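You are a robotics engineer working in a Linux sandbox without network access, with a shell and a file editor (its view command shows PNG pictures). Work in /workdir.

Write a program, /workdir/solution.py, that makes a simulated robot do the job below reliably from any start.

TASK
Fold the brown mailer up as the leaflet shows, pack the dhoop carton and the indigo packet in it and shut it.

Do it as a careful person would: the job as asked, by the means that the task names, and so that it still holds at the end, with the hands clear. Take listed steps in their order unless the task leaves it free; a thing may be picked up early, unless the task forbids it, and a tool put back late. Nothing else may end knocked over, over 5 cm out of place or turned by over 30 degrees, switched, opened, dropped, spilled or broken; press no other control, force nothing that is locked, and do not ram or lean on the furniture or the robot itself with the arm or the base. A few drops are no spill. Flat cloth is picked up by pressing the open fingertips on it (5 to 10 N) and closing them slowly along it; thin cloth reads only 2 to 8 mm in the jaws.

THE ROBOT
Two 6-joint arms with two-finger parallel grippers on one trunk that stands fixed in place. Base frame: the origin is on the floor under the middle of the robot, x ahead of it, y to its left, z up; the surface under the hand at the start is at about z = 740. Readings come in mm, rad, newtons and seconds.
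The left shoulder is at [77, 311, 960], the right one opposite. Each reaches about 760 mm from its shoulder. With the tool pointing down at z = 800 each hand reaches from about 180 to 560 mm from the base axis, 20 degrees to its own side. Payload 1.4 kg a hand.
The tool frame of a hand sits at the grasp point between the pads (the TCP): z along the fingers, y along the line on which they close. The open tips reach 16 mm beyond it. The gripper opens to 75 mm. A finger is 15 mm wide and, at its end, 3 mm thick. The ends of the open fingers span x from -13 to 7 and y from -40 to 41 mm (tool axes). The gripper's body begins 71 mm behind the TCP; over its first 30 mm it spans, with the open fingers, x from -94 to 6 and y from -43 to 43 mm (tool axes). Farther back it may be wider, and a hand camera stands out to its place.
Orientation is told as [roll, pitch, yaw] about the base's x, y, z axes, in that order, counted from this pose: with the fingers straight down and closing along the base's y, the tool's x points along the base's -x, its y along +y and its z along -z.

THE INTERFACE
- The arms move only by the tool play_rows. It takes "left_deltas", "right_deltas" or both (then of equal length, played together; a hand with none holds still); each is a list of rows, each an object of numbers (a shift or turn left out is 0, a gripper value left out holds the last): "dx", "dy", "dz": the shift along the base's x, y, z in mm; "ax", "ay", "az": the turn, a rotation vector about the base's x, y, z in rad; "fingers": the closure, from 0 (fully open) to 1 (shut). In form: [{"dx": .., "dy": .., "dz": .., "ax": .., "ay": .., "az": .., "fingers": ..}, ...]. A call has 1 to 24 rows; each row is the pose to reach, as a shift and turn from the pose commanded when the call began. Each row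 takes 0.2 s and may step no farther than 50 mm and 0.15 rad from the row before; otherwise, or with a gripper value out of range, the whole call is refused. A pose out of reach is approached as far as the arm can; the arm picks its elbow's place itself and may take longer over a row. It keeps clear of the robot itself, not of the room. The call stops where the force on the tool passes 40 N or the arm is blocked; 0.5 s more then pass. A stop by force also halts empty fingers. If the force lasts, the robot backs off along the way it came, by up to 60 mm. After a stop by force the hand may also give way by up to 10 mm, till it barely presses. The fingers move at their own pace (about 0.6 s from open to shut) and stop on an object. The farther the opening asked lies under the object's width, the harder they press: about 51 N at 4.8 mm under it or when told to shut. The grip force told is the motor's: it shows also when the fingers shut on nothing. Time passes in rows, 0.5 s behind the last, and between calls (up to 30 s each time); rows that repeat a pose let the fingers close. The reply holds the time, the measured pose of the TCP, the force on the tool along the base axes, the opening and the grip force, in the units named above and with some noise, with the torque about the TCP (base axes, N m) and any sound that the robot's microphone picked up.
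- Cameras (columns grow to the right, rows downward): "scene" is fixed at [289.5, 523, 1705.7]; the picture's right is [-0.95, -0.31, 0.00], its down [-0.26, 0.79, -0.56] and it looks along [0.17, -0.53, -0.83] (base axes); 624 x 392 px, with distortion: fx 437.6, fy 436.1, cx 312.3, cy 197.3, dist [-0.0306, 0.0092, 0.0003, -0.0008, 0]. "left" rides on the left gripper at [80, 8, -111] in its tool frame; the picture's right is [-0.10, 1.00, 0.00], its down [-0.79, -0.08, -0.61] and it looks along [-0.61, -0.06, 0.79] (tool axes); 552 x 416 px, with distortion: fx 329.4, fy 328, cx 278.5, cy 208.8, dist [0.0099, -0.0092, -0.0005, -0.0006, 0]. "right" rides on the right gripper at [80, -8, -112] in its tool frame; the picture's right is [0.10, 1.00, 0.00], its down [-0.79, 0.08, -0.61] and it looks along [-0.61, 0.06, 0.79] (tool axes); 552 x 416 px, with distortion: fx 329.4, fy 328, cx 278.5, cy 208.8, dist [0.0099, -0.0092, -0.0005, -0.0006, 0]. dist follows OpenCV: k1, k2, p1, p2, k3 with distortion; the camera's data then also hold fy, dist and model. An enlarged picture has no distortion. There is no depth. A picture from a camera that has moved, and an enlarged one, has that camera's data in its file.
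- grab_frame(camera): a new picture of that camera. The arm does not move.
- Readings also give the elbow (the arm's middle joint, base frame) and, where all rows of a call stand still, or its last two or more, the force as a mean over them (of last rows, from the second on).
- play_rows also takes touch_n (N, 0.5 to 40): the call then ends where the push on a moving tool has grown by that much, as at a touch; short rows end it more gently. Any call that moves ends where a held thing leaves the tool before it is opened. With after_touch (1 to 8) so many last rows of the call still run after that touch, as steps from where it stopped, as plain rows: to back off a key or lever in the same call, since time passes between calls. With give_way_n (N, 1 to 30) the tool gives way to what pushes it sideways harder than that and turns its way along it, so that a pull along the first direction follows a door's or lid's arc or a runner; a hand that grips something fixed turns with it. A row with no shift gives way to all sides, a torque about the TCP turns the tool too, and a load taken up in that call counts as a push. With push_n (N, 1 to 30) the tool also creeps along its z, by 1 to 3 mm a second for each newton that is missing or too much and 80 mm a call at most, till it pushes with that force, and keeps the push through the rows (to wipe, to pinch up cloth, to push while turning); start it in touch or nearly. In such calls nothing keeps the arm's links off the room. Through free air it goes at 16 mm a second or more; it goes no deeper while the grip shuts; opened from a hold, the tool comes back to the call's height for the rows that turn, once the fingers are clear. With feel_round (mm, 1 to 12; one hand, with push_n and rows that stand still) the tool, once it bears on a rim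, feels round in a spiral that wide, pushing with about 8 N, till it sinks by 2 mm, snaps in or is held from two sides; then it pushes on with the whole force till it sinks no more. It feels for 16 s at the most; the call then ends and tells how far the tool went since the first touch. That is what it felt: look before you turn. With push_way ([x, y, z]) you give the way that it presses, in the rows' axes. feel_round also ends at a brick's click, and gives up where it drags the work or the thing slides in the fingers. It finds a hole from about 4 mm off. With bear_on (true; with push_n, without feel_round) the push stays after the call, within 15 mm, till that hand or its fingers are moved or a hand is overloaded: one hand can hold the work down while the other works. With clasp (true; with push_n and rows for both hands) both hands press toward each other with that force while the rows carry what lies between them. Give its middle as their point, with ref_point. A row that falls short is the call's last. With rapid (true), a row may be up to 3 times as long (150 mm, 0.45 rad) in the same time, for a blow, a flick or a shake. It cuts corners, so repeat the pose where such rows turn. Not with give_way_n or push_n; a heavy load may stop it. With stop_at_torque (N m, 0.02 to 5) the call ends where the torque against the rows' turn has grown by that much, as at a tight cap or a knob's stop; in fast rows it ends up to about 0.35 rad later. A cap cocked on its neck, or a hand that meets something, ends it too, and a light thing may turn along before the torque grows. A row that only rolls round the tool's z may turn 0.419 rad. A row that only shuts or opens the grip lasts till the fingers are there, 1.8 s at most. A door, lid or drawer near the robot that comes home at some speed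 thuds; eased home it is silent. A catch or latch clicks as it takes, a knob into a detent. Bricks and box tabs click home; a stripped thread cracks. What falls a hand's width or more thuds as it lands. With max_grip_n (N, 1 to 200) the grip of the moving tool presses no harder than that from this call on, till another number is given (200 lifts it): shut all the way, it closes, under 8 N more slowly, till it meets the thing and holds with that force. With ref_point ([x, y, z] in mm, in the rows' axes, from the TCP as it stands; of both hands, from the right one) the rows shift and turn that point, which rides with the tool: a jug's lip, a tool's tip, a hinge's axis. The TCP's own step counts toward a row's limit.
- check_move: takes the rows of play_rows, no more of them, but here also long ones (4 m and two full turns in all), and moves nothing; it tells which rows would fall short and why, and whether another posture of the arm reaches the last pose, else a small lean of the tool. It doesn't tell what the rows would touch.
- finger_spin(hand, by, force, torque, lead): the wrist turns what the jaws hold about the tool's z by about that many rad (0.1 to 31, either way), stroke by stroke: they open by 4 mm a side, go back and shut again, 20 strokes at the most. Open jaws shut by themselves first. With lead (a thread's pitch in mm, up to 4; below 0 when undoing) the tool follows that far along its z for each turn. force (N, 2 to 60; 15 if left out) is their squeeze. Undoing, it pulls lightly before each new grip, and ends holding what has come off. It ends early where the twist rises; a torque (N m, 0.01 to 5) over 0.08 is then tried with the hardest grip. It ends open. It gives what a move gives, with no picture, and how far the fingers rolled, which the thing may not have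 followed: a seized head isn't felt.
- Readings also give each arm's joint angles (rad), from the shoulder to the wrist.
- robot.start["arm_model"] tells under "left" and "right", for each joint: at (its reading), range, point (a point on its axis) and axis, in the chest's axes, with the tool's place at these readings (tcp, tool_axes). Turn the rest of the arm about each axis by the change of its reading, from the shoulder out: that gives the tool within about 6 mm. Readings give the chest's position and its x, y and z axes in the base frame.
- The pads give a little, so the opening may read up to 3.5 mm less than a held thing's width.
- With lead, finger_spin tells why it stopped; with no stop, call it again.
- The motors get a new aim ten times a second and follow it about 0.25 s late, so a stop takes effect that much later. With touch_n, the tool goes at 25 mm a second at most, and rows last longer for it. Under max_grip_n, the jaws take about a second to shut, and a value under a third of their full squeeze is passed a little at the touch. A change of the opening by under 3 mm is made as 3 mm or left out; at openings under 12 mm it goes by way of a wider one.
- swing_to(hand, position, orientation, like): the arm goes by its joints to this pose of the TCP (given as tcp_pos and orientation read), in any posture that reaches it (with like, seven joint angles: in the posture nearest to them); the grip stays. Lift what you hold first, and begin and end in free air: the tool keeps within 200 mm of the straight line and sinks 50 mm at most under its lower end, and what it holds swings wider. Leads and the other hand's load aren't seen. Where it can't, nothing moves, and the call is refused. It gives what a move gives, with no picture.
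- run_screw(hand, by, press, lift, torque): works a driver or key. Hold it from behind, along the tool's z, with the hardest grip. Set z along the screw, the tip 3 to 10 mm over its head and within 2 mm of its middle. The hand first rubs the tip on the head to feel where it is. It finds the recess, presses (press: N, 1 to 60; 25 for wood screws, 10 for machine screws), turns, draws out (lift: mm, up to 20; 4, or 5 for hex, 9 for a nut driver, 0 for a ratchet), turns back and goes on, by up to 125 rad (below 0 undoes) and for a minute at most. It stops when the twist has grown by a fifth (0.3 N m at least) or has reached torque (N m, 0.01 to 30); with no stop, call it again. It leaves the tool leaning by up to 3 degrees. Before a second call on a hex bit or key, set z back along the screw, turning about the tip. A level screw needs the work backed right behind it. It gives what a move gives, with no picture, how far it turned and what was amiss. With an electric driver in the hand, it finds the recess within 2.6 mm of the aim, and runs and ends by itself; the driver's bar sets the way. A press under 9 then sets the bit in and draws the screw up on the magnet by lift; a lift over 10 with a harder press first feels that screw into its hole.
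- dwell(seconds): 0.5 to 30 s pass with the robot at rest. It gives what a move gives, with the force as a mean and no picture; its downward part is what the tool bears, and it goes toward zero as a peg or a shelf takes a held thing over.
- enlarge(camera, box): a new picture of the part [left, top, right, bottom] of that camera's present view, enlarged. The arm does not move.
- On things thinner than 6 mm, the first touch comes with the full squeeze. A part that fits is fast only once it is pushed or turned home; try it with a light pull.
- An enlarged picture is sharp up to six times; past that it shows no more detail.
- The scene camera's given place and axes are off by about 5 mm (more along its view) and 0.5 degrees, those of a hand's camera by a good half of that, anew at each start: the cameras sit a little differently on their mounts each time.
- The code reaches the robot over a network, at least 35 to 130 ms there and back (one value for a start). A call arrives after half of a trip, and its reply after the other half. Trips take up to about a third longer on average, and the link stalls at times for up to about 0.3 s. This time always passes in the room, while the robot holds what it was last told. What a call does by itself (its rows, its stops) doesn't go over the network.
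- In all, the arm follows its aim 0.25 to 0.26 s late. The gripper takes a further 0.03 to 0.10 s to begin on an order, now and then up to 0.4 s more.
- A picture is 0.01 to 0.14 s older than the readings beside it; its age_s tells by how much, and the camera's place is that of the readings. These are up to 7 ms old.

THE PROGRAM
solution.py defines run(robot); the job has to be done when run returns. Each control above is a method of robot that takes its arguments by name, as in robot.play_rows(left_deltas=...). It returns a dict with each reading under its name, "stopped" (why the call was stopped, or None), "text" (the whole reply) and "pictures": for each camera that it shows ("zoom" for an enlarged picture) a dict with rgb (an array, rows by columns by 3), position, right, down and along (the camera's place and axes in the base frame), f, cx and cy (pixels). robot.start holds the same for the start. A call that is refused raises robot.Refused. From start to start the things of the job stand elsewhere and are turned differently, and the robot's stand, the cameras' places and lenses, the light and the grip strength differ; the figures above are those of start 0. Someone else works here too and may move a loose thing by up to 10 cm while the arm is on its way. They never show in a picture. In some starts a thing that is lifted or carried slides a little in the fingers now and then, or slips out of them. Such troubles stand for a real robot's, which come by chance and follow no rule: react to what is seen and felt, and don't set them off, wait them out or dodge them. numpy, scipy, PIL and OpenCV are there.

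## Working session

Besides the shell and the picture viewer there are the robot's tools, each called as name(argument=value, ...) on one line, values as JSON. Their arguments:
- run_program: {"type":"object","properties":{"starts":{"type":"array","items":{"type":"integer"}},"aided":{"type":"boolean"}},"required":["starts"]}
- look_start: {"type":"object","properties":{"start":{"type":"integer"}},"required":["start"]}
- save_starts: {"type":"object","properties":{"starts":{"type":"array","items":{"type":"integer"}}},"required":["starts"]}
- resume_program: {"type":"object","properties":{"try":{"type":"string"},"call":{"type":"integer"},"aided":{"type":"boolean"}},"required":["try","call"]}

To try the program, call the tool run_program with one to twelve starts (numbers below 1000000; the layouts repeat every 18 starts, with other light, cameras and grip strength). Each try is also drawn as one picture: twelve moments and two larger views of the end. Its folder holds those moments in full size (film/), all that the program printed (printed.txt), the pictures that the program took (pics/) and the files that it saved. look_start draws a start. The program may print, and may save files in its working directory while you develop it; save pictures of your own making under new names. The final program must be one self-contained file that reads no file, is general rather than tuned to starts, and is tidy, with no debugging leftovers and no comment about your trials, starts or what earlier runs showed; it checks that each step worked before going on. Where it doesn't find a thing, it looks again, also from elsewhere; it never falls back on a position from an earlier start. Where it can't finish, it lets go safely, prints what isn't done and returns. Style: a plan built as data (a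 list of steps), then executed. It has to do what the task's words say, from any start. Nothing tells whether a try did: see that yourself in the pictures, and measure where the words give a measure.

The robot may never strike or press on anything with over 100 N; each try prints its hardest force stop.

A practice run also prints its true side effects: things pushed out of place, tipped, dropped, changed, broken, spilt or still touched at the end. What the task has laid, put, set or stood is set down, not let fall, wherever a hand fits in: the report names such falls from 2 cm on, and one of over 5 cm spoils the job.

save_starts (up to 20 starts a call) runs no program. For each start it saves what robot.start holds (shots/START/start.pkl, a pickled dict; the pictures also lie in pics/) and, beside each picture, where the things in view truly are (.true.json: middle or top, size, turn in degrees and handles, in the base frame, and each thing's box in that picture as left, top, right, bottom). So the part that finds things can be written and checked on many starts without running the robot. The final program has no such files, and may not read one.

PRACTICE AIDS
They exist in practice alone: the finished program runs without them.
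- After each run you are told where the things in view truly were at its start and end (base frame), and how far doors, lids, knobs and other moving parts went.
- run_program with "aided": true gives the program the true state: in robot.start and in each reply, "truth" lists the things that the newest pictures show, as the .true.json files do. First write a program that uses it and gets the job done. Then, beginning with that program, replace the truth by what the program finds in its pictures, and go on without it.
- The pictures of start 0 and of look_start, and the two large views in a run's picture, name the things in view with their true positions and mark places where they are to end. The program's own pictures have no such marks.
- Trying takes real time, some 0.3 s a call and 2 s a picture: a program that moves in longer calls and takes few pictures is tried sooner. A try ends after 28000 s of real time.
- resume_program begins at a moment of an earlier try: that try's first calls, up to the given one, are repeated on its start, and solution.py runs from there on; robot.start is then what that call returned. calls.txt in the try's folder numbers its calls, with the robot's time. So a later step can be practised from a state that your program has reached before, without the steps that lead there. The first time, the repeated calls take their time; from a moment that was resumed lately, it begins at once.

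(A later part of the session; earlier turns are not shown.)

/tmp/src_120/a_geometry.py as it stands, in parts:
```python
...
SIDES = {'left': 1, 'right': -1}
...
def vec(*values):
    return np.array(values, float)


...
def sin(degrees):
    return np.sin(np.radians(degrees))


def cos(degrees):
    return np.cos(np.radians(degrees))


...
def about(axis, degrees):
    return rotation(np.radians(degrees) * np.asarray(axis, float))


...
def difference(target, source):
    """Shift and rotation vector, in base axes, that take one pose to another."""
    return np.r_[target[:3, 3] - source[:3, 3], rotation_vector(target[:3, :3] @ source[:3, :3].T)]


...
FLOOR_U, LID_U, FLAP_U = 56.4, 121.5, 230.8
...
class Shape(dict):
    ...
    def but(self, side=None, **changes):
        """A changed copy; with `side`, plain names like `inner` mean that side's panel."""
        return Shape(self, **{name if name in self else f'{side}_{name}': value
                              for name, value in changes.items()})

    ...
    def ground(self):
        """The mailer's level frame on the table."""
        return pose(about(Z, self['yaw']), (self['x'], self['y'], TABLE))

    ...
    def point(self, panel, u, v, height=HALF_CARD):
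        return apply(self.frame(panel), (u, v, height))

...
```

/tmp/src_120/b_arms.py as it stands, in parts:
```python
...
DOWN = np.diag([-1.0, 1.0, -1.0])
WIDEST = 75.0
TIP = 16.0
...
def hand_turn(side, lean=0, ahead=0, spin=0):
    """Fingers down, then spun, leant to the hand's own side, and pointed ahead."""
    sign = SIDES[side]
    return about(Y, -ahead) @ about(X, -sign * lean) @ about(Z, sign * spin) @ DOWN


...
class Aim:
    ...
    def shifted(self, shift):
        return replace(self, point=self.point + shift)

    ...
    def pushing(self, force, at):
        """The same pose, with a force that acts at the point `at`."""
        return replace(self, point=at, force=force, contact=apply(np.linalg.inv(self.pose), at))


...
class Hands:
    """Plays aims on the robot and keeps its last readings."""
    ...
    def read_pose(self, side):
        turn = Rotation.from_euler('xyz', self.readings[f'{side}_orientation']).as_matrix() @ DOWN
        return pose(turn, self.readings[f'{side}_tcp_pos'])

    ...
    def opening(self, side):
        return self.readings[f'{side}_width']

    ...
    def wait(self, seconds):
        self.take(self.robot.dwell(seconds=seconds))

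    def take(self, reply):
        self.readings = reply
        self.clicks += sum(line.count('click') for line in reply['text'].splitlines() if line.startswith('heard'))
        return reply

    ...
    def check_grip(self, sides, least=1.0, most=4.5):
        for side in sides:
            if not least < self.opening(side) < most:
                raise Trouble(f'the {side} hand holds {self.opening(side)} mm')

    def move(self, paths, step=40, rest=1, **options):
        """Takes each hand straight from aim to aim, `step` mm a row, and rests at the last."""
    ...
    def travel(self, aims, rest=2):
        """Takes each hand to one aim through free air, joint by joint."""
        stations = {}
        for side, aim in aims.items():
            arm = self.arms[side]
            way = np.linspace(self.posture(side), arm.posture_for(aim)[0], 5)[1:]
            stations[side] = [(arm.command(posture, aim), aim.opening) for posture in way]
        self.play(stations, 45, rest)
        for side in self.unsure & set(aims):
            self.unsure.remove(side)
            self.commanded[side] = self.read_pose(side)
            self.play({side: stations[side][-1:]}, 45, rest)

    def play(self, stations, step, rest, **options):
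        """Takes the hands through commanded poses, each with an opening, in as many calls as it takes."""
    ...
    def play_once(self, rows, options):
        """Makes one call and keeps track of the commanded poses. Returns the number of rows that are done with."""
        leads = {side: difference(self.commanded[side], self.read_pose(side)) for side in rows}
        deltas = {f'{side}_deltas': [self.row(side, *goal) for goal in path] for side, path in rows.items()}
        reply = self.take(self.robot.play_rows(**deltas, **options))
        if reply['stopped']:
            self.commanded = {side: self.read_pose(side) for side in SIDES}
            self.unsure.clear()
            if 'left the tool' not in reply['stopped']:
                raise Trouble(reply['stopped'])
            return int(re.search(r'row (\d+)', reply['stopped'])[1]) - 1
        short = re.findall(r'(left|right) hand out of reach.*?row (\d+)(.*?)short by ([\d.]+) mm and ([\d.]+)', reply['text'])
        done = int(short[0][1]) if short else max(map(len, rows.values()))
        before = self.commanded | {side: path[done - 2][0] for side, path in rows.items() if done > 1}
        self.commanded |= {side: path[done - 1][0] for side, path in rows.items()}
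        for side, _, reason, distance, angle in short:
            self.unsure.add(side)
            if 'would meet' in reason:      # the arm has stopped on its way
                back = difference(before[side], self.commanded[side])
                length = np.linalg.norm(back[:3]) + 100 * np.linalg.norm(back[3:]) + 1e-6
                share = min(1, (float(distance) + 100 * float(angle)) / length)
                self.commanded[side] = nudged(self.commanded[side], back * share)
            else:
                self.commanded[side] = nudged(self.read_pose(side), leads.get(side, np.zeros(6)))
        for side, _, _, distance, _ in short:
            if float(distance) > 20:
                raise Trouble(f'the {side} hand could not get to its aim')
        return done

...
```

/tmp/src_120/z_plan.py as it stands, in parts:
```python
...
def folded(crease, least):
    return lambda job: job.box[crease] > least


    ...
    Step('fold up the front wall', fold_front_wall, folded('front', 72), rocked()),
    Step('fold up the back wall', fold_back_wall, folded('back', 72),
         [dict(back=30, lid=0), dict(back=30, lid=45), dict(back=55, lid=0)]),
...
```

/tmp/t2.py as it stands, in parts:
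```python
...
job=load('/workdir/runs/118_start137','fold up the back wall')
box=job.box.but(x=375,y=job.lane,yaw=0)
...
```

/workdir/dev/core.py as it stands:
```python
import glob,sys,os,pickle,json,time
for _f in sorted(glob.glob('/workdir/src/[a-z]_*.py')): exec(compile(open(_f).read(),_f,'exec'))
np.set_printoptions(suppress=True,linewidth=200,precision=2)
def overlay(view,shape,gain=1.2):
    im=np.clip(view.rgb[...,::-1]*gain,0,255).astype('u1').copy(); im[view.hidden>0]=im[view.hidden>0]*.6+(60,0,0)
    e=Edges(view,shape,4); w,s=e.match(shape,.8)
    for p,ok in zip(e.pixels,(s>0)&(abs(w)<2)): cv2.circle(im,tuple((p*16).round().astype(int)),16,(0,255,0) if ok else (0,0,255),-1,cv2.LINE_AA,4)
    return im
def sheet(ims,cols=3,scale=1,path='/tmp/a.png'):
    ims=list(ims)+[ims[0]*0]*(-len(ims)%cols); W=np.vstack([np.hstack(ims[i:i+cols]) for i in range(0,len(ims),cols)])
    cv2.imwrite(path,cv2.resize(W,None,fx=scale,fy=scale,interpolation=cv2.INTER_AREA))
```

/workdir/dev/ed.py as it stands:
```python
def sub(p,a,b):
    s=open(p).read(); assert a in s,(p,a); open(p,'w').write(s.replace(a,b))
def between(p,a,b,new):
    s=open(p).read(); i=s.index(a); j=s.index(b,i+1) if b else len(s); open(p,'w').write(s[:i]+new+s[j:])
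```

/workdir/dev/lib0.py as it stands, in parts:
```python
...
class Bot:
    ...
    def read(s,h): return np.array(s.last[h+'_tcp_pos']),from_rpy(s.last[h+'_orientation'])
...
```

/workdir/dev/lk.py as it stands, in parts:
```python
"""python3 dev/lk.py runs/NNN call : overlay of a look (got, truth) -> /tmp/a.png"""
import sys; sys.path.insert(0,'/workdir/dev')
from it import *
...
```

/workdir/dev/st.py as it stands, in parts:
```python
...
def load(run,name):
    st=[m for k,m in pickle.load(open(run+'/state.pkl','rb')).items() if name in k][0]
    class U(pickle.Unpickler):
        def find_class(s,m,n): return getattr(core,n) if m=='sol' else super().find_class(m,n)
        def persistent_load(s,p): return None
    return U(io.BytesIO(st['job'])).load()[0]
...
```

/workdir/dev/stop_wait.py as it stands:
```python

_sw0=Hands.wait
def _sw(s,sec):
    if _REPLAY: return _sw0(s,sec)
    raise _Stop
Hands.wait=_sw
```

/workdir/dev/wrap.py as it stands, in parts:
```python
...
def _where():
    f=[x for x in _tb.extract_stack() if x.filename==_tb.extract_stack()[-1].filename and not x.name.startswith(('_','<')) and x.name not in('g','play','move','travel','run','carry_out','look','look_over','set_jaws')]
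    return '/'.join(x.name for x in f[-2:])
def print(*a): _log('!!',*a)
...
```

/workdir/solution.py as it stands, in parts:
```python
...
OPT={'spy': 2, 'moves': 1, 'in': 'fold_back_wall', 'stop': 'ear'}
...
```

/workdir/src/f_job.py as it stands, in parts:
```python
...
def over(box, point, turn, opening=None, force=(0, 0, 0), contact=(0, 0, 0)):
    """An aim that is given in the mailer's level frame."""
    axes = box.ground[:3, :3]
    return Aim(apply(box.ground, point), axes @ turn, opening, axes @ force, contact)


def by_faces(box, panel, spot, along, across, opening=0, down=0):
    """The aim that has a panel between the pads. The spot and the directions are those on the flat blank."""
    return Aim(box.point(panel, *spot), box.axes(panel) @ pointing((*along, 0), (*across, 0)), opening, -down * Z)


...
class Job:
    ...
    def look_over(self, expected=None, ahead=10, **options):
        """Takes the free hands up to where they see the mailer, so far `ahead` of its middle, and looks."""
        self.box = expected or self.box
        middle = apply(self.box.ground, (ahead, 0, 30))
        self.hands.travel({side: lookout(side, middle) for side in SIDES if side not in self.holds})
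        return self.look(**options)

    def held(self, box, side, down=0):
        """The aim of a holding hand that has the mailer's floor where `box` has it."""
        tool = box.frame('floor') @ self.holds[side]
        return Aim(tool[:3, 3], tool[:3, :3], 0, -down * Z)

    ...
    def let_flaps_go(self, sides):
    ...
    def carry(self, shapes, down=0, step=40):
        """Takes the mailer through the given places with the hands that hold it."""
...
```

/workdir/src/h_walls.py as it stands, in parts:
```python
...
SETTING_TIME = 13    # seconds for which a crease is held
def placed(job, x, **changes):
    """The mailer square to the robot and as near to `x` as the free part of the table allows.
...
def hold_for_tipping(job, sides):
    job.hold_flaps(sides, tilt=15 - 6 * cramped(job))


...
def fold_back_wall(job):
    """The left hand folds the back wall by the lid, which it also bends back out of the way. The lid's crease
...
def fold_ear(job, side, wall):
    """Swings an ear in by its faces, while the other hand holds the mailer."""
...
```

```bash
cd /workdir && ./rl2 | tail -n +8
```

```text
 spy 387,-46,0 y1.3 p0 r-0 B=35 L=35 mv 144 l [128, 91, 92] e [2, 1, 2] F [8, 0, 0] w2.1 g52
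 spy 387,-46,1 y1.6 p1 r-1 B=35 L=59 mv 146 l [106, 91, 94] e [4, 0, 4] F [2, -1, 1] w2.1 g52
 spy 387,-46,1 y1.6 p1 r-1 B=46 L=60 mv 148 l [85, 91, 103] e [9, 1, 6] F [8, 0, -1] w2.1 g52
 spy 387,-46,2 y1.7 p1 r-1 B=56 L=62 mv 150 l [64, 91, 106] e [18, 3, 10] F [5, 0, 1] w2.1 g52
 spy 387,-46,3 y1.7 p1 r-1 L=59 mv 152 l [43, 91, 108] e [31, 4, 21] F [6, 1, 1] w2.1 g52
 spy 387,-46,2 y1.7 p1 r-1 L=46 mv 154 l [27, 91, 111] e [56, -4, 46] F [6, 0, 4] w2.2 g52
 >> 155 fold_back_wall/play_once stopped in row 3 (left hand): the arm was blocked; the commanded pose is now the measured one
!! fold up the back wall: stopped in row 3 (left hand): the arm was blocked; the commanded pose is now the measured one
 look 164 take_stock q0.83 n477 err[-0.2 -1.3 -0.2] 381,-32,-0 y1.6 p0 r-0 L=42 rw=1(-4)
 spy 381,-32,-1 y1.6 p-0 r0 B=43 L=42 mv 166 l [67, 85, 190] e [-13, -5, -5] F [0, 0, 0] w74.8 g0
 look 168 fold_back_wall q0.90 n429 err[2.9 0.3 -0.1] 381,-32,-1 y1.6 p-0 r0 B=43 L=42
 spy 390,-44,0 y1.1 p0 r0 B=42 L=41 mv 173
 spy 390,-44,0 y1.1 p0 r-0 B=42 L=41 mv 175 l [-23, 214, 210] e [-10, -5, -10] F [7, 0, 2] w70.8 g0
 spy 390,-45,-0 y0.5 p-0 r-0 B=42 L=41 mv 177
 spy 390,-45,0 y0.4 p-0 r-0 B=42 L=41 mv 179 l [92, 85, 93] e [-14, -5, -6] F [8, 0, -1] w70.8 g0
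 spy 385,-46,0 y1.6 p-0 r0 B=51 L=31 lw=-2 mv 181 l [99, 86, 94] e [-7, -4, -5] F [0, 0, 0] w2.2 g52
 spy 385,-46,1 y1.6 p1 r-1 B=52 L=62 lw=-2 mv 183 l [76, 86, 92] e [0, -5, 2] F [7, 1, 0] w2.2 g53
 spy 385,-46,1 y1.6 p1 r-1 B=63 L=61 mv 185 l [58, 86, 95] e [2, -4, 4] F [3, -1, 4] w2.2 g52
 spy 385,-46,2 y1.6 p1 r-1 B=72 L=53 lw=-2 mv 187 l [47, 86, 100] e [10, -2, 8] F [4, -1, 0] w2.2 g52
 spy 385,-46,2 y1.6 p1 r-1 B=85 L=40 mv 189 l [33, 86, 103] e [21, -1, 16] F [3, 0, -1] w2.2 g52
 spy 385,-46,2 y1.6 p1 r-1 B=94 L=30 mv 191 l [19, 86, 101] e [48, -8, 36] F [5, 0, 6] w2.3 g53
 spy 386,-46,0 y1.8 p1 r-0 L=-20 lw=-2 mv 193 l [-21, 84, 82] e [50, -24, 44] F [3, 0, 6] w2.3 g52
 >> 194 fold_back_wall/play_once stopped in row 2 (left hand): the arm was blocked; the commanded pose is now the measured one
!! fold up the back wall: stopped in row 2 (left hand): the arm was blocked; the commanded pose is now the measured one
 look 203 take_stock q0.86 n497 err[-0.3 -1.4 -0.2] 382,-34,-0 y1.1 p-0 r-0 L=6(+6) rw=1(-8)
 spy 382,-34,-0 y1.1 p0 r-0 B=68 L=6 mv 205 l [69, 86, 179] e [-19, 0, -14] F [-2, 0, 0] w75.0 g0
 look 207 fold_back_wall q0.90 n474 err[2.3 0.1 -0.2] 382,-34,-0 y1.1 p0 r-0 B=68 L=6
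 spy 391,-43,0 y1.2 p1 r-0 B=65 L=5 mv 212
 spy 391,-44,-0 y1.1 p1 r0 B=65 L=5 mv 214 l [-31, 220, 202] e [-17, 1, -19] F [1, -1, 1] w71.0 g0
 spy 389,-44,-0 y0.6 p-0 r0 B=65 L=5 mv 216
 spy 389,-45,-0 y0.6 p-0 r0 B=65 L=5 mv 218 l [76, 94, 89] e [-20, 4, -21] F [2, 0, -1] w71.0 g0
 spy 385,-45,1 y1.3 p0 r1 B=76 L=-9 mv 220 l [80, 93, 93] e [-16, 3, -17] F [-5, 0, 0] w2.1 g52
 spy 385,-45,-0 y1.6 p1 r-0 B=81 L=-2 lw=-2 mv 222 l [70, 92, 95] e [-14, 1, -14] F [10, 1, 0] w2.1 g52
 spy 384,-45,-0 y1.6 p1 r0 B=84 L=-3 mv 224 l [63, 92, 96] e [-10, 2, -14] F [5, 0, 0] w2.1 g52
 spy 384,-45,-0 y1.8 p1 r0 B=93 L=-10 mv 226 l [52, 91, 96] e [-7, 2, -12] F [5, 0, 0] w2.1 g52
 spy 384,-45,0 y1.9 p1 r-0 B=105 L=-21 mv 228 l [36, 91, 94] e [-2, 3, -9] F [6, 1, 2] w2.1 g52
 spy 381,-46,0 y2.9 p1 r-0 L=-40 lw=-3 mv 230 l [-3, 90, 79] e [12, -4, -1] F [6, -2, 2] w2.1 g52
 spy 381,-46,2 y3.4 p0 r-1 L=-31 lw=-2 mv 232 l [-22, 92, 70] e [45, -15, 27] F [5, 0, 8] w2.1 g53
 >> 233 fold_back_wall/play_once stopped in row 2 (left hand): the arm was blocked; the commanded pose is now the measured one
!! fold up the back wall: stopped in row 2 (left hand): the arm was blocked; the commanded pose is now the measured one
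!! Not done: fold up the back wall; fold in the left back ear; fold in the left front ear; fold in the right back ear; fold in the right front ear; fold the left side wal
end real 262
```

```bash
cd /workdir && python3 - <<'E'
import sys; sys.path.insert(0,'dev')
from ed import *
p='src/h_walls.py'
between(p,'def fold_back_wall(job):','def fold_ear(job','''def fold_back_wall(job):
    """The left hand folds the back wall by the lid, which it then bends back out of the way. The lid's crease
    would give before the wall's, so the wall is pulled up by its top edge while the right hand holds the floor."""
    hands = job.hands

    def by_wing(box, opening=0, back=0):
        aim = by_faces(box, 'left_wing', (180, 104 + back), (-cos(62), -sin(62)), (-1, 0), opening)
        if opening:     # open jaws come in steeper than the lid stands, to keep the wrist off the table
            aim.turn = about(box.ground[:3, 1], min(0, box['back'] + box['lid'] - box['pitch'] - 77)) @ aim.turn
        return aim

    def shaped(back, lid, pitch=0):
        """`lid` counts from the table."""
        return placed(job, 385, back=back, lid=lid - back + pitch, pitch=pitch)

    def raised(back, pitch=0):
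        return shaped(back, np.clip(back - pitch + 6 + 1.6 * bent, 68, 126), pitch)

    def pressing(box, down, pull=0):
        """A lid that is bent forward already needs a harder pull."""
        force = vec(-pull * np.interp(bent, (0, 30), (1, 1.6)), 0, -down)
        return by_wing(box).pushing(force, box.point('back', LID_U, 70, 0))

    def leading(box):
        """The mailer trails the hand that holds it."""
        return box.but(x=box['x'] + 12)

    if job.attempt:
        job.look_over(ahead=120, others=[job.box.but(back=35, lid=lid) for lid in (0, 45)], back=10, lid=20)
    hold_for_tipping(job, ['right'])
    back, bent, tip = job.box['back'], max(0, job.box['lid']), min(0, job.box['back'] + job.box['lid'] - 68)
    job.carry([leading(placed(job, 385))], step=12)
    hands.travel({'left': over(job.box, (-12, 220, 220), hand_turn('left', 30, 0, -40), 71, contact=(0, 0, TIP))})
    job.carry([placed(job, 388, pitch=pitch) for pitch in (tip / 2, tip)], down=1, step=20)
    hands.move({'left': [by_wing(job.box, 71, back=62), by_wing(job.box, 71)]})
    hands.move({'left': [by_wing(job.box)]})
    hands.check_grip(['left'])
    path = [(raised(back + (max(back, 76) - back) * share, tip * (1 - share)), 0.5 + share / 2, 1.8 * share)
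            for share in np.linspace(0, 1, 4)]
    path += [(raised(back), down, pull) for back, down, pull in ((90, 4, 2.8), (104, 6, 2.8), (118, 6, 2.2))]
    path += [(shaped(back, lid), *forces) for back, lid, *forces in (
        (132, 130, 6, 1.5), (141, 132, 9, 0.5), (141, 120, 14), (141, 105, 15), (141, 88, 15), (141, 70, 15))]
    hands.move({'left': [pressing(*each) for each in path],
                'right': [job.held(leading(box), 'right', 1) for box, *_ in path]}, step=17)
    job.box = path[-1][0]
    job.let_flaps_go(['right'])
    hands.wait(SETTING_TIME - 3)
    hands.move({'left': [pressing(shaped(back, lid), down)
                         for back, lid, down in ((141, 85, 8), (120, 75, 3), (100, 70, 1), (90, 70, 0))]})
    clear = by_wing(shaped(90, 70), WIDEST, back=70)
    hands.move({'left': [by_wing(shaped(90, 70), WIDEST)] * 2 + [clear, clear.shifted(vec(-50, 25, 70))]}, step=20)
    job.look_over(shaped(80, 44).but(left_back_ear=-8, right_back_ear=-8), others=[shaped(30, 75)])


''')
E
cat > dev/split2.py <<'E'

_play1=Hands.play
def _split(s,stations,step,rest,**k):
    if _REPLAY or OPT.get('in','') not in _where() or len(stations.get('left',()))!=13: return _play1(s,stations,step,rest,**k)
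    cuts=[0]+[int(x) for x in str(OPT.get('cuts','6')).split(',')]+[13]
    for i,j in zip(cuts,cuts[1:]):
        _play1(s,{h:p[i:j] for h,p in stations.items()},step,rest if j==13 else 0,**k)
Hands.play=_split
E
sed -i 's/^for B,lid in \[(76,84).*/for B,lid in [(118,124),(132,130),(141,132),(141,105),(144,72),(130,150)]:/' /tmp/t2.py; ./b >/dev/null; python3 /tmp/t2.py | sed -n 5,10p; ./b "runs/118_start137:fold up the back wall" spy=2 moves=1 in=fold_back_wall cuts=4,6 stop=ear +dev/stop_on_trouble.py +dev/split2.py
```

```text
118 124 [[32, 39, 87, 99], [45, 39, 97, 121], [85, 77, 132, 150]] room [20, 23, 26]
132 130 [[37, 36, 90, 103], [44, 35, 93, 121], [83, 76, 131, 153]] room [13, 16, 19]
141 132 [[41, 35, 93, 107], [46, 33, 91, 122], [83, 76, 130, 155]] room [11, 14, 17]
141 105 [[32, 35, 87, 96], [44, 33, 91, 119], [83, 76, 131, 149]] room [30, 33, 37]
144 72 [[36, 34, 90, 97], [46, 32, 91, 118], [83, 77, 131, 151]] room [25, 25, 25]
130 150 [[41, 37, 94, 114], [46, 36, 94, 125], [82, 76, 131, 161]] room [-106, -106, -107]
resume runs/118_start137 104 fold up the back wall
```

resume_program(try="runs/118_start137", call=104, aided=true)

```text
start 137: the program ran to its end; ended at 238 s after 30 calls; force stops 0; side effects: none; picture: runs/129_start137/film.png
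truly, at the start (base frame, mm): brown mailer middle [275.0, -99.0, 741.0], turned -75.0 degrees; dhoop carton middle [391.0, 204.0, 749.0], turned -109.0 degrees; brown mailer inside top [278.0, -98.0, 743.0], turned -75.0 degrees; indigo packet middle [533.0, -332.0, 751.0], turned 0.0 degrees; brown mailer left outer wall middle [241.0, 22.0, 741.0], turned to -0.0 degrees (shut 90.0, open 0.0); brown mailer left wall top middle [232.0, 57.0, 741.0], turned to 0.0 degrees (shut 90.0, open 0.0); brown mailer left back ear middle [329.0, 35.0, 741.0], turned to 0.0 degrees (shut 90.0, open 0.0); brown mailer left inner wall middle [222.0, 91.0, 741.0], turned to 0.0 degrees (shut 90.0, open 0.0); brown mailer left front ear middle [160.0, -11.0, 741.0], turned to -0.0 degrees (shut 90.0, open 0.0); brown mailer back wall middle [361.0, -75.0, 741.0], turned to -0.0 degrees (shut 90.0, open 0.0); brown mailer left lid wing middle [417.0, 50.0, 741.0], turned to 0.0 degrees (shut 90.0, open 0.0); brown mailer front wall middle [189.0, -123.0, 741.0], turned to 0.0 degrees (shut 90.0, open 0.0); brown mailer lid middle [445.0, -52.0, 741.0], turned to -0.0 degrees (shut 90.0, open 0.0); brown mailer right back ear middle [389.0, -187.0, 741.0], turned to 0.0 degrees (shut 90.0, open 0.0); brown mailer right outer wall middle [308.0, -221.0, 741.0], turned to -0.0 degrees (shut 90.0, open 0.0); brown mailer tuck flap middle [525.0, -30.0, 741.0], turned to -0.0 degrees (shut 90.0, open 0.0)
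truly, at the end (base frame, mm): brown mailer middle [387.0, -48.0, 741.0], turned -86.0 degrees; dhoop carton middle [480.0, 202.0, 749.0], turned -109.0 degrees; brown mailer inside top [391.0, -48.0, 743.0], turned -86.0 degrees; indigo packet middle [533.0, -332.0, 751.0], turned 0.0 degrees; brown mailer left lid wing middle [490.0, 65.0, 843.0], turned to -0.4 degrees (shut 90.0, open 0.0); brown mailer right front ear middle [333.0, -167.0, 772.0], turned to -1.0 degrees (shut 90.0, open 0.0); brown mailer right lid wing middle [503.0, -147.0, 843.0], turned to 0.9 degrees (shut 90.0, open 0.0); brown mailer left front ear middle [319.0, 63.0, 772.0], turned to -1.0 degrees (shut 90.0, open 0.0); brown mailer lid middle [496.0, -41.0, 843.0], turned to -35.6 degrees (shut 90.0, open 0.0); brown mailer left back ear middle [444.0, 71.0, 772.0], turned to -4.1 degrees (shut 90.0, open 0.0); brown mailer front wall middle [327.0, -52.0, 773.0], turned to 82.0 degrees (shut 90.0, open 0.0); brown mailer right back ear middle [459.0, -159.0, 772.0], turned to -4.1 degrees (shut 90.0, open 0.0); brown mailer right outer wall middle [395.0, -174.0, 742.0], turned to 0.5 degrees (shut 90.0, open 0.0); brown mailer right inner wall middle [399.0, -239.0, 761.0], turned to 33.1 degrees (shut 90.0, open 0.0); brown mailer left outer wall middle [380.0, 78.0, 742.0], turned to 0.5 degrees (shut 90.0, open 0.0); brown mailer left inner wall middle [375.0, 143.0, 760.0], turned to 31.7 degrees (shut 90.0, open 0.0)
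truly, parts that move: brown mailer left outer wall turns from 90 (shut) to 0 (open) degrees: -0 at the start, -0 to 1.1 on the way, 0.5 at the end; brown mailer left wall top turns from 90 (shut) to 0 (open) degrees: 0 at the start, 0 to 2.1 on the way, 2.1 at the end; brown mailer left back ear turns from 90 (shut) to 0 (open) degrees: 0 at the start, -16.6 to 0.2 on the way, -4.1 at the end; brown mailer left inner wall turns from 90 (shut) to 0 (open) degrees: 0 at the start, 0 to 31.7 on the way, 31.7 at the end; brown mailer left front ear turns from 90 (shut) to 0 (open) degrees: -0 at the start, -1 to -0 on the way, -1 at the end; brown mailer back wall turns from 90 (shut) to 0 (open) degrees: -0 at the start, -0 to 143.7 on the way, 99.6 at the end; brown mailer left lid wing turns from 90 (shut) to 0 (open) degrees: 0 at the start, -5 to 0.2 on the way, -0.4 at the end; brown mailer front wall turns from 90 (shut) to 0 (open) degrees: 0 at the start, 0 to 82.8 on the way, 82 at the end
```

```bash
cd /workdir && ./rl2 | tail -n +6
```

```text
 spy 387,-45,1 y0.5 p-38 r0 B=31 mv 114 l [76, 89, 184] e [1, -1, 4] F [-2, 0, 0] w2.1 g52
 spy 375,-46,-0 y3.6 p1 r0 B=71 L=9 lw=-3 mv 116 l [72, 91, 115] e [10, 1, 8] F [-4, 1, 3] w2.1 g52
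 spy 375,-46,1 y3.7 p1 r-1 L=10 lw=-2 mv 118 l [14, 89, 118] e [39, -13, 47] F [1, 2, 12] w2.1 g52
 spy 383,-49,-0 y3.3 p-0 r-0 L=-72 lw=-5 mv 120 l [17, 88, 89] e [4, -40, 67] F [-3, -2, 15] w2.1 g52
 spy 383,-49,-0 y3.3 p0 r0 L=-72 lw=-5 mv 122
 spy 383,-49,-0 y3.3 p0 r0 B=142 L=-72 lw=-5 mv 124
 spy wait 383,-49,-0 y3.3 p0 r0 B=144 L=-74 lw=-5
 spy 388,-49,0 y2.2 p-0 r-0 B=100 L=-31 lw=-2 mv 128 l [69, 89, 117] e [-5, -1, 2] F [-3, 0, 0] w2.1 g52
 spy 388,-48,-0 y3.5 p-0 r-0 mv 130 l [26, 184, 182] e [2, -1, -2] F [2, 0, 1] w75.0 g0
 spy 387,-48,-0 y3.6 p-0 r-0 L=-36 mv 132 l [-31, 90, 194] e [1, 1, 0] F [-2, 2, -1] w75.0 g0
 look 134 fold_back_wall q0.89 n681 err[-0.3 -1.8 -0.2] 387,-48,-0 y3.6 p-0 r-0 L=-36
stopped
end real 88
```

```bash
cd /workdir && python3 - <<'E'
import sys; sys.path.insert(0,'dev')
from ed import *
sub('src/z_plan.py',"fold_back_wall, folded('back', 72),","fold_back_wall, back_wall_folded,")
sub('src/h_walls.py','''def fold_ear(job''','''def back_wall_folded(job):
    return job.box['back'] > 72 and job.box['lid'] < -15


def fold_ear(job''')
E
./b "runs/118_start137:fold up the back wall@127" spy=2 moves=1 in=fold_back_wall stop=ear +dev/old_back.py; head -5 runs/118_start137/calls.txt | cut -c1-300; grep -c "left the tool" runs/11[138]_start*/log.txt | awk -F: '{printf "%s ",$2}'; grep -h "left the tool" runs/11[138]_start*/log.txt | awk '{print $3}' | sort | uniq -c
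```

```text
resume runs/118_start137 127 fold up the back wall
1 2.6 s play_rows
2 2.6 s grab_frame
3 8.1 s play_rows
4 8.1 s grab_frame
5 10.3 s play_rows
0 0 0 0 0 0 2 1 1 0 0 0 1 2 0 0 0 0 1 0 0 0 0 0 0 0 2 0 0 0 0 0 0       2 lay_in/play_once
      7 roll_inner_wall/play_once
      1 set_aside/play_once
```

resume_program(try="runs/118_start137", call=127, aided=true)

```text
start 137: the program ran to its end; ended at 345 s after 61 calls; force stops 0; side effects: none; picture: runs/130_start137/film.png
truly, at the start (base frame, mm): brown mailer middle [275.0, -99.0, 741.0], turned -75.0 degrees; dhoop carton middle [391.0, 204.0, 749.0], turned -109.0 degrees; brown mailer inside top [278.0, -98.0, 743.0], turned -75.0 degrees; indigo packet middle [533.0, -332.0, 751.0], turned 0.0 degrees; brown mailer left outer wall middle [241.0, 22.0, 741.0], turned to -0.0 degrees (shut 90.0, open 0.0); brown mailer left wall top middle [232.0, 57.0, 741.0], turned to 0.0 degrees (shut 90.0, open 0.0); brown mailer left back ear middle [329.0, 35.0, 741.0], turned to 0.0 degrees (shut 90.0, open 0.0); brown mailer left inner wall middle [222.0, 91.0, 741.0], turned to 0.0 degrees (shut 90.0, open 0.0); brown mailer left front ear middle [160.0, -11.0, 741.0], turned to -0.0 degrees (shut 90.0, open 0.0); brown mailer back wall middle [361.0, -75.0, 741.0], turned to -0.0 degrees (shut 90.0, open 0.0); brown mailer left lid wing middle [417.0, 50.0, 741.0], turned to 0.0 degrees (shut 90.0, open 0.0); brown mailer front wall middle [189.0, -123.0, 741.0], turned to 0.0 degrees (shut 90.0, open 0.0); brown mailer lid middle [445.0, -52.0, 741.0], turned to -0.0 degrees (shut 90.0, open 0.0); brown mailer right back ear middle [389.0, -187.0, 741.0], turned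 to 0.0 degrees (shut 90.0, open 0.0); brown mailer right outer wall middle [308.0, -221.0, 741.0], turned to -0.0 degrees (shut 90.0, open 0.0); brown mailer tuck flap middle [525.0, -30.0, 741.0], turned to -0.0 degrees (shut 90.0, open 0.0)
truly, at the end (base frame, mm): brown mailer middle [384.0, -43.0, 741.0], turned -87.0 degrees; dhoop carton middle [480.0, 202.0, 749.0], turned -109.0 degrees; brown mailer inside top [388.0, -43.0, 743.0], turned -87.0 degrees; indigo packet middle [533.0, -332.0, 751.0], turned 0.0 degrees; brown mailer right lid wing middle [493.0, -144.0, 847.0], turned to 0.8 degrees (shut 90.0, open 0.0); brown mailer left lid wing middle [482.0, 68.0, 846.0], turned to 0.1 degrees (shut 90.0, open 0.0); brown mailer left front ear middle [317.0, 69.0, 772.0], turned to -1.0 degrees (shut 90.0, open 0.0); brown mailer right front ear middle [328.0, -161.0, 772.0], turned to -1.0 degrees (shut 90.0, open 0.0); brown mailer lid middle [487.0, -38.0, 846.0], turned to -33.9 degrees (shut 90.0, open 0.0); brown mailer front wall middle [323.0, -46.0, 773.0], turned to 81.5 degrees (shut 90.0, open 0.0); brown mailer left back ear middle [444.0, 75.0, 772.0], turned to -11.0 degrees (shut 90.0, open 0.0); brown mailer right back ear middle [456.0, -154.0, 772.0], turned to -11.0 degrees (shut 90.0, open 0.0); brown mailer left outer wall middle [377.0, 83.0, 742.0], turned to 0.6 degrees (shut 90.0, open 0.0); brown mailer right inner wall middle [394.0, -234.0, 761.0], turned to 33.1 degrees (shut 90.0, open 0.0); brown mailer right outer wall middle [390.0, -169.0, 742.0], turned to 0.5 degrees (shut 90.0, open 0.0); brown mailer left inner wall middle [374.0, 148.0, 760.0], turned to 31.3 degrees (shut 90.0, open 0.0)
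truly, parts that move: brown mailer left outer wall turns from 90 (shut) to 0 (open) degrees: -0 at the start, -0 to 0.8 on the way, 0.6 at the end; brown mailer left wall top turns from 90 (shut) to 0 (open) degrees: 0 at the start, 0 to 1.9 on the way, 1.9 at the end; brown mailer left back ear turns from 90 (shut) to 0 (open) degrees: 0 at the start, -25.2 to 1.2 on the way, -11 at the end; brown mailer left inner wall turns from 90 (shut) to 0 (open) degrees: 0 at the start, 0 to 31.5 on the way, 31.3 at the end; brown mailer left front ear turns from 90 (shut) to 0 (open) degrees: -0 at the start, -1 to -0 on the way, -1 at the end; brown mailer back wall turns from 90 (shut) to 0 (open) degrees: -0 at the start, -0 to 146.8 on the way, 100.7 at the end; brown mailer left lid wing turns from 90 (shut) to 0 (open) degrees: 0 at the start, -1 to 2.4 on the way, 0.1 at the end; brown mailer front wall turns from 90 (shut) to 0 (open) degrees: 0 at the start, 0 to 81.8 on the way, 81.5 at the end
```

```bash
cd /workdir && ./rl2 | tail -n +8
```

```text
 spy 386,-45,-0 y1.0 p-0 r0 B=35 L=34 mv 144 l [129, 92, 92] e [2, 2, 2] F [-3, 0, 1] w2.1 g52
 >> 145 fold_back_wall/play_once stopped in row 24 (left hand): the arm was blocked; the commanded pose is now the measured one
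!! fold up the back wall: stopped in row 24 (left hand): the arm was blocked; the commanded pose is now the measured one
 look 154 take_stock q0.88 n654 err[-0.4 -0.6 -0.2] 383,-35,-0 y0.7 p0 r-0 L=43(-9) lw=1(+6)
 spy 383,-35,-0 y0.7 p-0 r-0 B=48 L=43 mv 156 l [79, 87, 188] e [-11, 1, -5] F [-1, 0, 0] w74.8 g0
 look 158 fold_back_wall q0.88 n431 err[3.1 -0.1 -0.2] 383,-35,-0 y0.7 p-0 r-0 B=48 L=43
 spy 388,-43,-0 y1.2 p0 r0 B=46 L=42 mv 163
 spy 388,-43,-0 y1.3 p1 r-0 B=46 L=42 mv 165 l [-23, 220, 214] e [-10, 0, -6] F [2, 0, 0] w70.8 g0
 spy 387,-43,-0 y0.6 p-0 r-0 B=46 L=42 mv 167
 spy 386,-43,0 y0.6 p-0 r0 B=46 L=42 mv 169 l [86, 90, 97] e [-13, 0, -4] F [-6, 1, 1] w70.8 g0
 spy 384,-44,0 y1.1 p-0 r0 B=51 L=37 mv 171 l [94, 91, 99] e [-5, 1, -2] F [-1, 0, 1] w2.1 g52
 spy 354,-45,7 y1.3 p-4 r-0 L=-74 mv 174 l [16, 92, 80] e [5, -37, 58] F [-3, -1, 15] w2.1 g52
 spy 353,-46,8 y3.4 p-5 r1 L=-75 mv 176
 spy 386,-45,-0 y1.9 p0 r0 B=145 L=-75 mv 178
 spy wait 386,-45,-0 y1.9 p0 r-0 B=147 L=-77
 spy 385,-44,0 y1.6 p0 r0 B=101 L=-34 mv 182 l [63, 92, 109] e [-10, 2, -5] F [0, 0, 0] w2.1 g52
 spy 384,-43,-0 y2.9 p-0 r-0 mv 184 l [13, 187, 177] e [-9, 2, -8] F [-4, -1, 0] w75.0 g0
 spy 384,-43,-0 y2.9 p-0 r0 L=-34 mv 186 l [-44, 92, 187] e [-12, 3, -8] F [1, 1, -1] w75.0 g0
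 look 188 fold_back_wall q0.87 n699 err[-0.9 -0.5 -0.2] 384,-43,-0 y2.9 p-0 r0 L=-34 rw=1(+3)
stopped
end real 168
```

```bash
cd /workdir && cat > /tmp/t4.py <<'E'
import sys; sys.path.insert(0,'/workdir/dev')
from st import *
allv=[]
for d in sorted(glob.glob('/workdir/runs/11[138]_start*')):
    names=list(pickle.load(open(d+'/state.pkl','rb')))
    out=[]
    for n in names[1:]:
        job=load(d,n); h=job.hands
        for s in SIDES:
            if s in job.holds or h.opening(s)<12: continue
            e=difference(h.read_pose(s),h.commanded[s]); m=np.linalg.norm(e[:3]); a=np.degrees(np.linalg.norm(e[3:])); allv.append((m,a))
            if m>5.5 or a>2.5: out.append(f"{n[:22]}:{s[0]}{np.round(e[:3]).astype(int).tolist()}{a:.1f}".replace(', ',','))
    L=open(d+'/log.txt').read()
    print(d[-8:],L.count('left the tool'),*out[:3],len(out))
allv=np.array(allv); print(np.percentile(allv,[50,90,99],axis=0))
E
python3 /tmp/t4.py | cut -c1-200
```

```text
_start41 0 0
_start42 0 0
_start43 0 0
_start44 0 0
_start45 0 0
_start51 0 0
_start55 2 0
_start57 1 see that the dhoop car:r[1,-2,-5]0.3 bring the blank to the:r[1,-1,-5]0.4 fold the wings:r[2,6,1]0.6 3
_start58 1 shut the lid:r[-3,-1,-5]1.1 1
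start106 0 0
start107 0 0
start108 0 0
start109 1 0
start110 2 see that the indigo pa:r[5,4,-4]0.3 raise the side flaps:r[-9,2,-4]1.6 crease the back wall:r[-2,-4,-4]0.2 3
start111 0 bring the blank to the:r[1,0,-6]0.6 1
start112 0 0
start113 0 0
start118 0 0
start119 1 0
start121 0 bring the mailer to th:r[-5,3,-4]0.9 pack the dhoop carton:r[-5,3,-4]0.9 pack the indigo packet:r[-3,3,-6]1.4 5
start122 0 fold the wings:r[4,2,-4]0.3 1
start123 0 0
start124 0 see that the indigo pa:l[0,1,-6]0.4 1
start127 0 0
start132 0 fold the wings:r[6,-1,-4]0.5 1
start133 0 0
start134 2 see that the dhoop car:r[4,3,-5]0.4 crease the back wall:l[-1,0,-6]0.4 2
start135 0 0
start136 0 0
start137 0 0
start138 0 bring the blank to the:r[0,-3,-7]1.0 1
start140 0 0
start141 0 0
[[1.78 0.43]
 [3.8  0.69]
 [6.54 0.99]]
```

```bash
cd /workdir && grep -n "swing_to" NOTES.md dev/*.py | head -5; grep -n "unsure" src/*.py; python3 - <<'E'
import sys; sys.path.insert(0,'dev')
from ed import *
p='src/b_arms.py'
sub(p,'''        for side in self.unsure & set(aims):
            self.unsure.remove(side)
            self.commanded[side] = self.read_pose(side)
            self.play({side: stations[side][-1:]}, 45, rest)
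''','''        for side in sorted(self.unsure & set(aims)):
            self.restate(side, stations[side][-1][0])

    def restate(self, side, goal):
        """Rows count from the commanded pose, which is known only roughly after a stop. So it is given anew."""
        angles = Rotation.from_matrix(goal[:3, :3] @ DOWN).as_euler('xyz')
        self.take(self.robot.swing_to(hand=side, position=goal[:3, 3].tolist(), orientation=angles.tolist(),
                                      like=self.readings[f'{side}_joint angles']))
        self.commanded[side] = goal
        self.unsure.remove(side)
''')
sub(p,'''            self.unsure.clear()
''','''            self.unsure = set(SIDES)
''')
E
./b "runs/118_start137:fold up the back wall@127" spy=1 moves=1 stop=ear +dev/old_back.py +dev/stop_wait.py
```

```text
src/b_arms.py:179:        self.unsure = set()
src/b_arms.py:285:        for side in self.unsure & set(aims):
src/b_arms.py:286:            self.unsure.remove(side)
src/b_arms.py:317:            self.unsure.clear()
src/b_arms.py:326:            self.unsure.add(side)
resume runs/118_start137 127 fold up the back wall
```

resume_program(try="runs/118_start137", call=127, aided=true)

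```text
start 137: the program ran to its end; ended at 368 s after 61 calls; force stops 0; side effects: order box left dust is still touched; picture: runs/131_start137/film.png
truly, at the start (base frame, mm): brown mailer middle [275.0, -99.0, 741.0], turned -75.0 degrees; dhoop carton middle [391.0, 204.0, 749.0], turned -109.0 degrees; brown mailer inside top [278.0, -98.0, 743.0], turned -75.0 degrees; indigo packet middle [533.0, -332.0, 751.0], turned 0.0 degrees; brown mailer left outer wall middle [241.0, 22.0, 741.0], turned to -0.0 degrees (shut 90.0, open 0.0); brown mailer left wall top middle [232.0, 57.0, 741.0], turned to 0.0 degrees (shut 90.0, open 0.0); brown mailer left back ear middle [329.0, 35.0, 741.0], turned to 0.0 degrees (shut 90.0, open 0.0); brown mailer left inner wall middle [222.0, 91.0, 741.0], turned to 0.0 degrees (shut 90.0, open 0.0); brown mailer left front ear middle [160.0, -11.0, 741.0], turned to -0.0 degrees (shut 90.0, open 0.0); brown mailer back wall middle [361.0, -75.0, 741.0], turned to -0.0 degrees (shut 90.0, open 0.0); brown mailer left lid wing middle [417.0, 50.0, 741.0], turned to 0.0 degrees (shut 90.0, open 0.0); brown mailer front wall middle [189.0, -123.0, 741.0], turned to 0.0 degrees (shut 90.0, open 0.0); brown mailer lid middle [445.0, -52.0, 741.0], turned to -0.0 degrees (shut 90.0, open 0.0); brown mailer right back ear middle [389.0, -187.0, 741.0], turned to 0.0 degrees (shut 90.0, open 0.0); brown mailer right outer wall middle [308.0, -221.0, 741.0], turned to -0.0 degrees (shut 90.0, open 0.0); brown mailer tuck flap middle [525.0, -30.0, 741.0], turned to -0.0 degrees (shut 90.0, open 0.0)
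truly, at the end (base frame, mm): brown mailer middle [389.0, -46.0, 741.0], turned -89.0 degrees; dhoop carton middle [480.0, 202.0, 749.0], turned -109.0 degrees; brown mailer inside top [393.0, -46.0, 743.0], turned -89.0 degrees; indigo packet middle [533.0, -332.0, 751.0], turned 0.0 degrees; brown mailer left lid wing middle [407.0, 61.0, 832.0], turned to -0.3 degrees (shut 90.0, open 0.0); brown mailer left back ear middle [422.0, 69.0, 766.0], turned to -17.6 degrees (shut 90.0, open 0.0); brown mailer right inner wall middle [392.0, -237.0, 762.0], turned to 33.1 degrees (shut 90.0, open 0.0); brown mailer lid middle [409.0, -45.0, 832.0], turned to -72.2 degrees (shut 90.0, open 0.0); brown mailer left outer wall middle [386.0, 80.0, 742.0], turned to 0.0 degrees (shut 90.0, open 0.0); brown mailer left front ear middle [325.0, 68.0, 772.0], turned to -1.0 degrees (shut 90.0, open 0.0); brown mailer right wall top middle [392.0, -208.0, 743.0], turned to 2.8 degrees (shut 90.0, open 0.0); brown mailer left wall top middle [385.0, 116.0, 742.0], turned to 1.8 degrees (shut 90.0, open 0.0); brown mailer left inner wall middle [385.0, 146.0, 759.0], turned to 31.2 degrees (shut 90.0, open 0.0); brown mailer tuck flap middle [435.0, -45.0, 911.0], turned to 0.0 degrees (shut 90.0, open 0.0); brown mailer back wall middle [419.0, -45.0, 761.0], turned to 144.2 degrees (shut 90.0, open 0.0); brown mailer right lid wing middle [411.0, -151.0, 832.0], turned to 0.8 degrees (shut 90.0, open 0.0)
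truly, parts that move: brown mailer left outer wall turns from 90 (shut) to 0 (open) degrees: -0 at the start, -0 to 0.6 on the way, 0 at the end; brown mailer left wall top turns from 90 (shut) to 0 (open) degrees: 0 at the start, 0 to 1.9 on the way, 1.8 at the end; brown mailer left back ear turns from 90 (shut) to 0 (open) degrees: 0 at the start, -17.6 to 1.2 on the way, -17.6 at the end; brown mailer left inner wall turns from 90 (shut) to 0 (open) degrees: 0 at the start, 0 to 31.5 on the way, 31.2 at the end; brown mailer left front ear turns from 90 (shut) to 0 (open) degrees: -0 at the start, -1 to -0 on the way, -1 at the end; brown mailer back wall turns from 90 (shut) to 0 (open) degrees: -0 at the start, -0 to 144.2 on the way, 144.2 at the end; brown mailer left lid wing turns from 90 (shut) to 0 (open) degrees: 0 at the start, -1.4 to 3 on the way, -0.3 at the end; brown mailer front wall turns from 90 (shut) to 0 (open) degrees: 0 at the start, 0 to 81.8 on the way, 81.5 at the end
```

```bash
cd /workdir && sed -n '/blocked/,$p' $(ls -d runs/*|tail -1)/log.txt | cut -c1-250; tail -30 $(ls -d runs/*|tail -1)/calls.txt | tr '\n' ';'
```

```text
  >> 139 fold_back_wall/play_once stopped in row 24 (left hand): the arm was blocked; the commanded pose is now the measured one
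!! fold up the back wall: stopped in row 24 (left hand): the arm was blocked; the commanded pose is now the measured one
    mv 140 let_go/release l [40, 89, 116] e [0, 0, 0] F [2, 0, -2] w2.1 g52
    mv 141 let_go/release l [37, 91, 112] e [-4, 2, -5] F [2, 0, -2] w24.1 g0
    mv 142 take_stock/let_go l [7, 156, 229] e [-10, 5, -11] F [0, -1, -1] w24.1 g0
    mv 143 let_go/release r [11, -173, 30] e [0, 0, 0] F [-1, 0, 0] w2.1 g52
    mv 144 let_go/release r [10, -173, 30] e [-1, 0, 0] F [0, 0, 0] w24.1 g0
    mv 145 take_stock/let_go r [-4, -202, 188] e [-2, 0, -5] F [0, 0, -1] w24.1 g0
    mv 146 take_stock l [-41, 93, 190] e [-9, 4, -5] F [0, 0, 2] w74.8 g0 r [-31, -91, 194] e [1, -1, 0] F [-2, -1, 0] w74.8 g0
 look 150 take_stock q0.91 n711 err[0.5 -0.8 -0.3] 382,-36,-0 y1.0 p0 r0 F=82 L=43(-3) lbe=1 rw=1(-3) rt=2(-12) ri=33(+10)
    mv 151 fold_back_wall l [79, 90, 196] e [-1, 0, 1] F [-4, -1, 0] w74.8 g0 r [79, -87, 196] e [2, 2, 1] F [-3, 0, -2] w74.8 g0
 look 153 fold_back_wall q0.90 n421 err[3.1 0.3 -0.3] 382,-36,-0 y1.0 p-0 r0 B=46 L=43 li=31(-3) ri=33(+11)
    mv 154 hold_for_tipping/hold_flaps r [2, -228, 70] e [-1, 1, -2] F [-1, 0, 2] w37.8 g0
    mv 155 hold_for_tipping/hold_flaps r [3, -190, 20] e [1, -1, 3] F [0, 0, 1] w37.8 g0
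    mv 156 hold_for_tipping/hold_flaps r [6, -176, 30] e [6, 2, 7] F [-2, -2, 3] w2.1 g52
    mv 157 fold_back_wall/carry r [12, -184, 31] e [-1, 5, 4] F [-5, 1, 0] w2.1 g52
    mv 158 fold_back_wall l [-12, 219, 219] e [0, -1, -1] F [1, 0, 0] w70.8 g0
    mv 159 fold_back_wall/carry r [0, -171, 30] e [7, 5, 5] F [2, 0, 1] w2.1 g52
    mv 160 fold_back_wall l [102, 89, 105] e [-1, -1, 5] F [-2, -1, 3] w70.8 g0
    mv 161 fold_back_wall l [102, 88, 103] e [-1, -1, 3] F [-1, 1, 1] w2.3 g52
  >> 162 fold_back_wall/play_once stopped in row 24 (left hand): the arm was blocked; the commanded pose is now the measured one
!! fold up the back wall: stopped in row 24 (left hand): the arm was blocked; the commanded pose is now the measured one
    mv 163 let_go/release l [28, 87, 118] e [-2, 1, -2] F [2, 0, -1] w2.3 g52
    mv 164 let_go/release l [25, 89, 115] e [-5, 2, -5] F [1, 0, 0] w24.3 g0
    mv 165 take_stock/let_go l [-5, 153, 230] e [-11, 2, -11] F [0, 0, -1] w24.3 g0
    mv 166 let_go/release r [9, -169, 32] e [0, 0, 0] F [2, 1, 1] w2.1 g52
    mv 167 let_go/release r [9, -169, 32] e [0, 0, 0] F [-2, 0, 0] w24.1 g0
    mv 168 take_stock/let_go r [-3, -200, 190] e [0, -2, -5] F [1, 0, -1] w24.1 g0
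    mv 169 take_stock l [-40, 91, 187] e [-8, 2, -8] F [-3, 1, 1] w75.0 g0 r [-30, -93, 193] e [2, -4, -2] F [-1, 0, 0] w74.7 g0
 look 173 take_stock q0.90 n837 err[0.8 -0.2 -0.3] 381,-29,-0 y1.7 p-0 r-0 F=82 L=43 T=-0(+4) ro=0(+3) rt=3(-13) ri=33(+7)
    mv 174 fold_back_wall l [81, 89, 196] e [0, -1, 1] F [-3, 1, 0] w75.0 g0 r [78, -90, 195] e [1, -1, 1] F [-3, 0, -1] w74.7 g0
 look 176 fold_back_wall q0.87 n448 err[2.7 0.8 -0.1] 381,-29,-0 y1.7 p-0 r-0 B=49 L=43 li=31(-6) rt=3(-11) ri=33(+9)
    mv 177 hold_for_tipping/hold_flaps r [1, -230, 70] e [-1, 0, -1] F [3, 0, 0] w37.7 g0
    mv 178 hold_for_tipping/hold_flaps r [6, -190, 19] e [3, 0, 2] F [0, -1, 1] w37.7 g0
    mv 179 hold_for_tipping/hold_flaps r [7, -175, 29] e [7, 2, 6] F [2, 0, 2] w2.1 g52
    mv 180 fold_back_wall/carry r [10, -193, 31] e [0, 4, 2] F [-1, 0, 1] w2.1 g52
    mv 181 fold_back_wall l [-12, 220, 217] e [0, 0, -3] F [0, -1, -1] w71.0 g0
    mv 182 fold_back_wall/carry r [-1, -172, 30] e [6, 4, 3] F [2, 0, 1] w2.1 g52
    mv 183 fold_back_wall l [95, 90, 103] e [-2, 0, 1] F [-5, 2, 2] w71.0 g0
    mv 184 fold_back_wall l [96, 90, 103] e [-1, 0, 0] F [0, -2, 0] w2.1 g52
    mv 186 fold_back_wall l [21, 92, 87] e [10, -37, 64] F [-4, 0, 13] w2.1 g52 r [12, -173, 30] e [2, 3, 4] F [-2, 0, 0] w2.1 g52
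    mv 187 fold_back_wall/let_flaps_go r [3, -190, 18] e [0, 0, 2] F [0, 0, 0] w38.1 g0
    mv 188 fold_back_wall/let_flaps_go r [0, -231, 67] e [-2, -1, -4] F [-1, 0, -1] w38.1 g0
stopped
end real 195
159 308.7 s play_rows;160 311.5 s play_rows;161 312.9 s play_rows;162 318.8 s play_rows;163 319.7 s play_rows;164 321.1 s play_rows;165 323.9 s play_rows;166 324.8 s play_rows;167 326.2 s play_rows;168 329.0 s play_rows;169 333.3 s play_rows;170 334.2 s swing_to;171 334.9 s swing_to;172 335.0 s grab_frame;173 335.1 s grab_frame;174 340.4 s play_rows;175 340.4 s grab_frame;176 340.5 s grab_frame;177 345.3 s play_rows;178 347.1 s play_rows;179 349.1 s play_rows;180 350.2 s play_rows;181 352.8 s play_rows;182 354.0 s play_rows;183 356.7 s play_rows;184 358.1 s play_rows;185 363.5 s play_rows;186 365.3 s play_rows;187 366.6 s play_rows;188 368.2 s play_rows;
```

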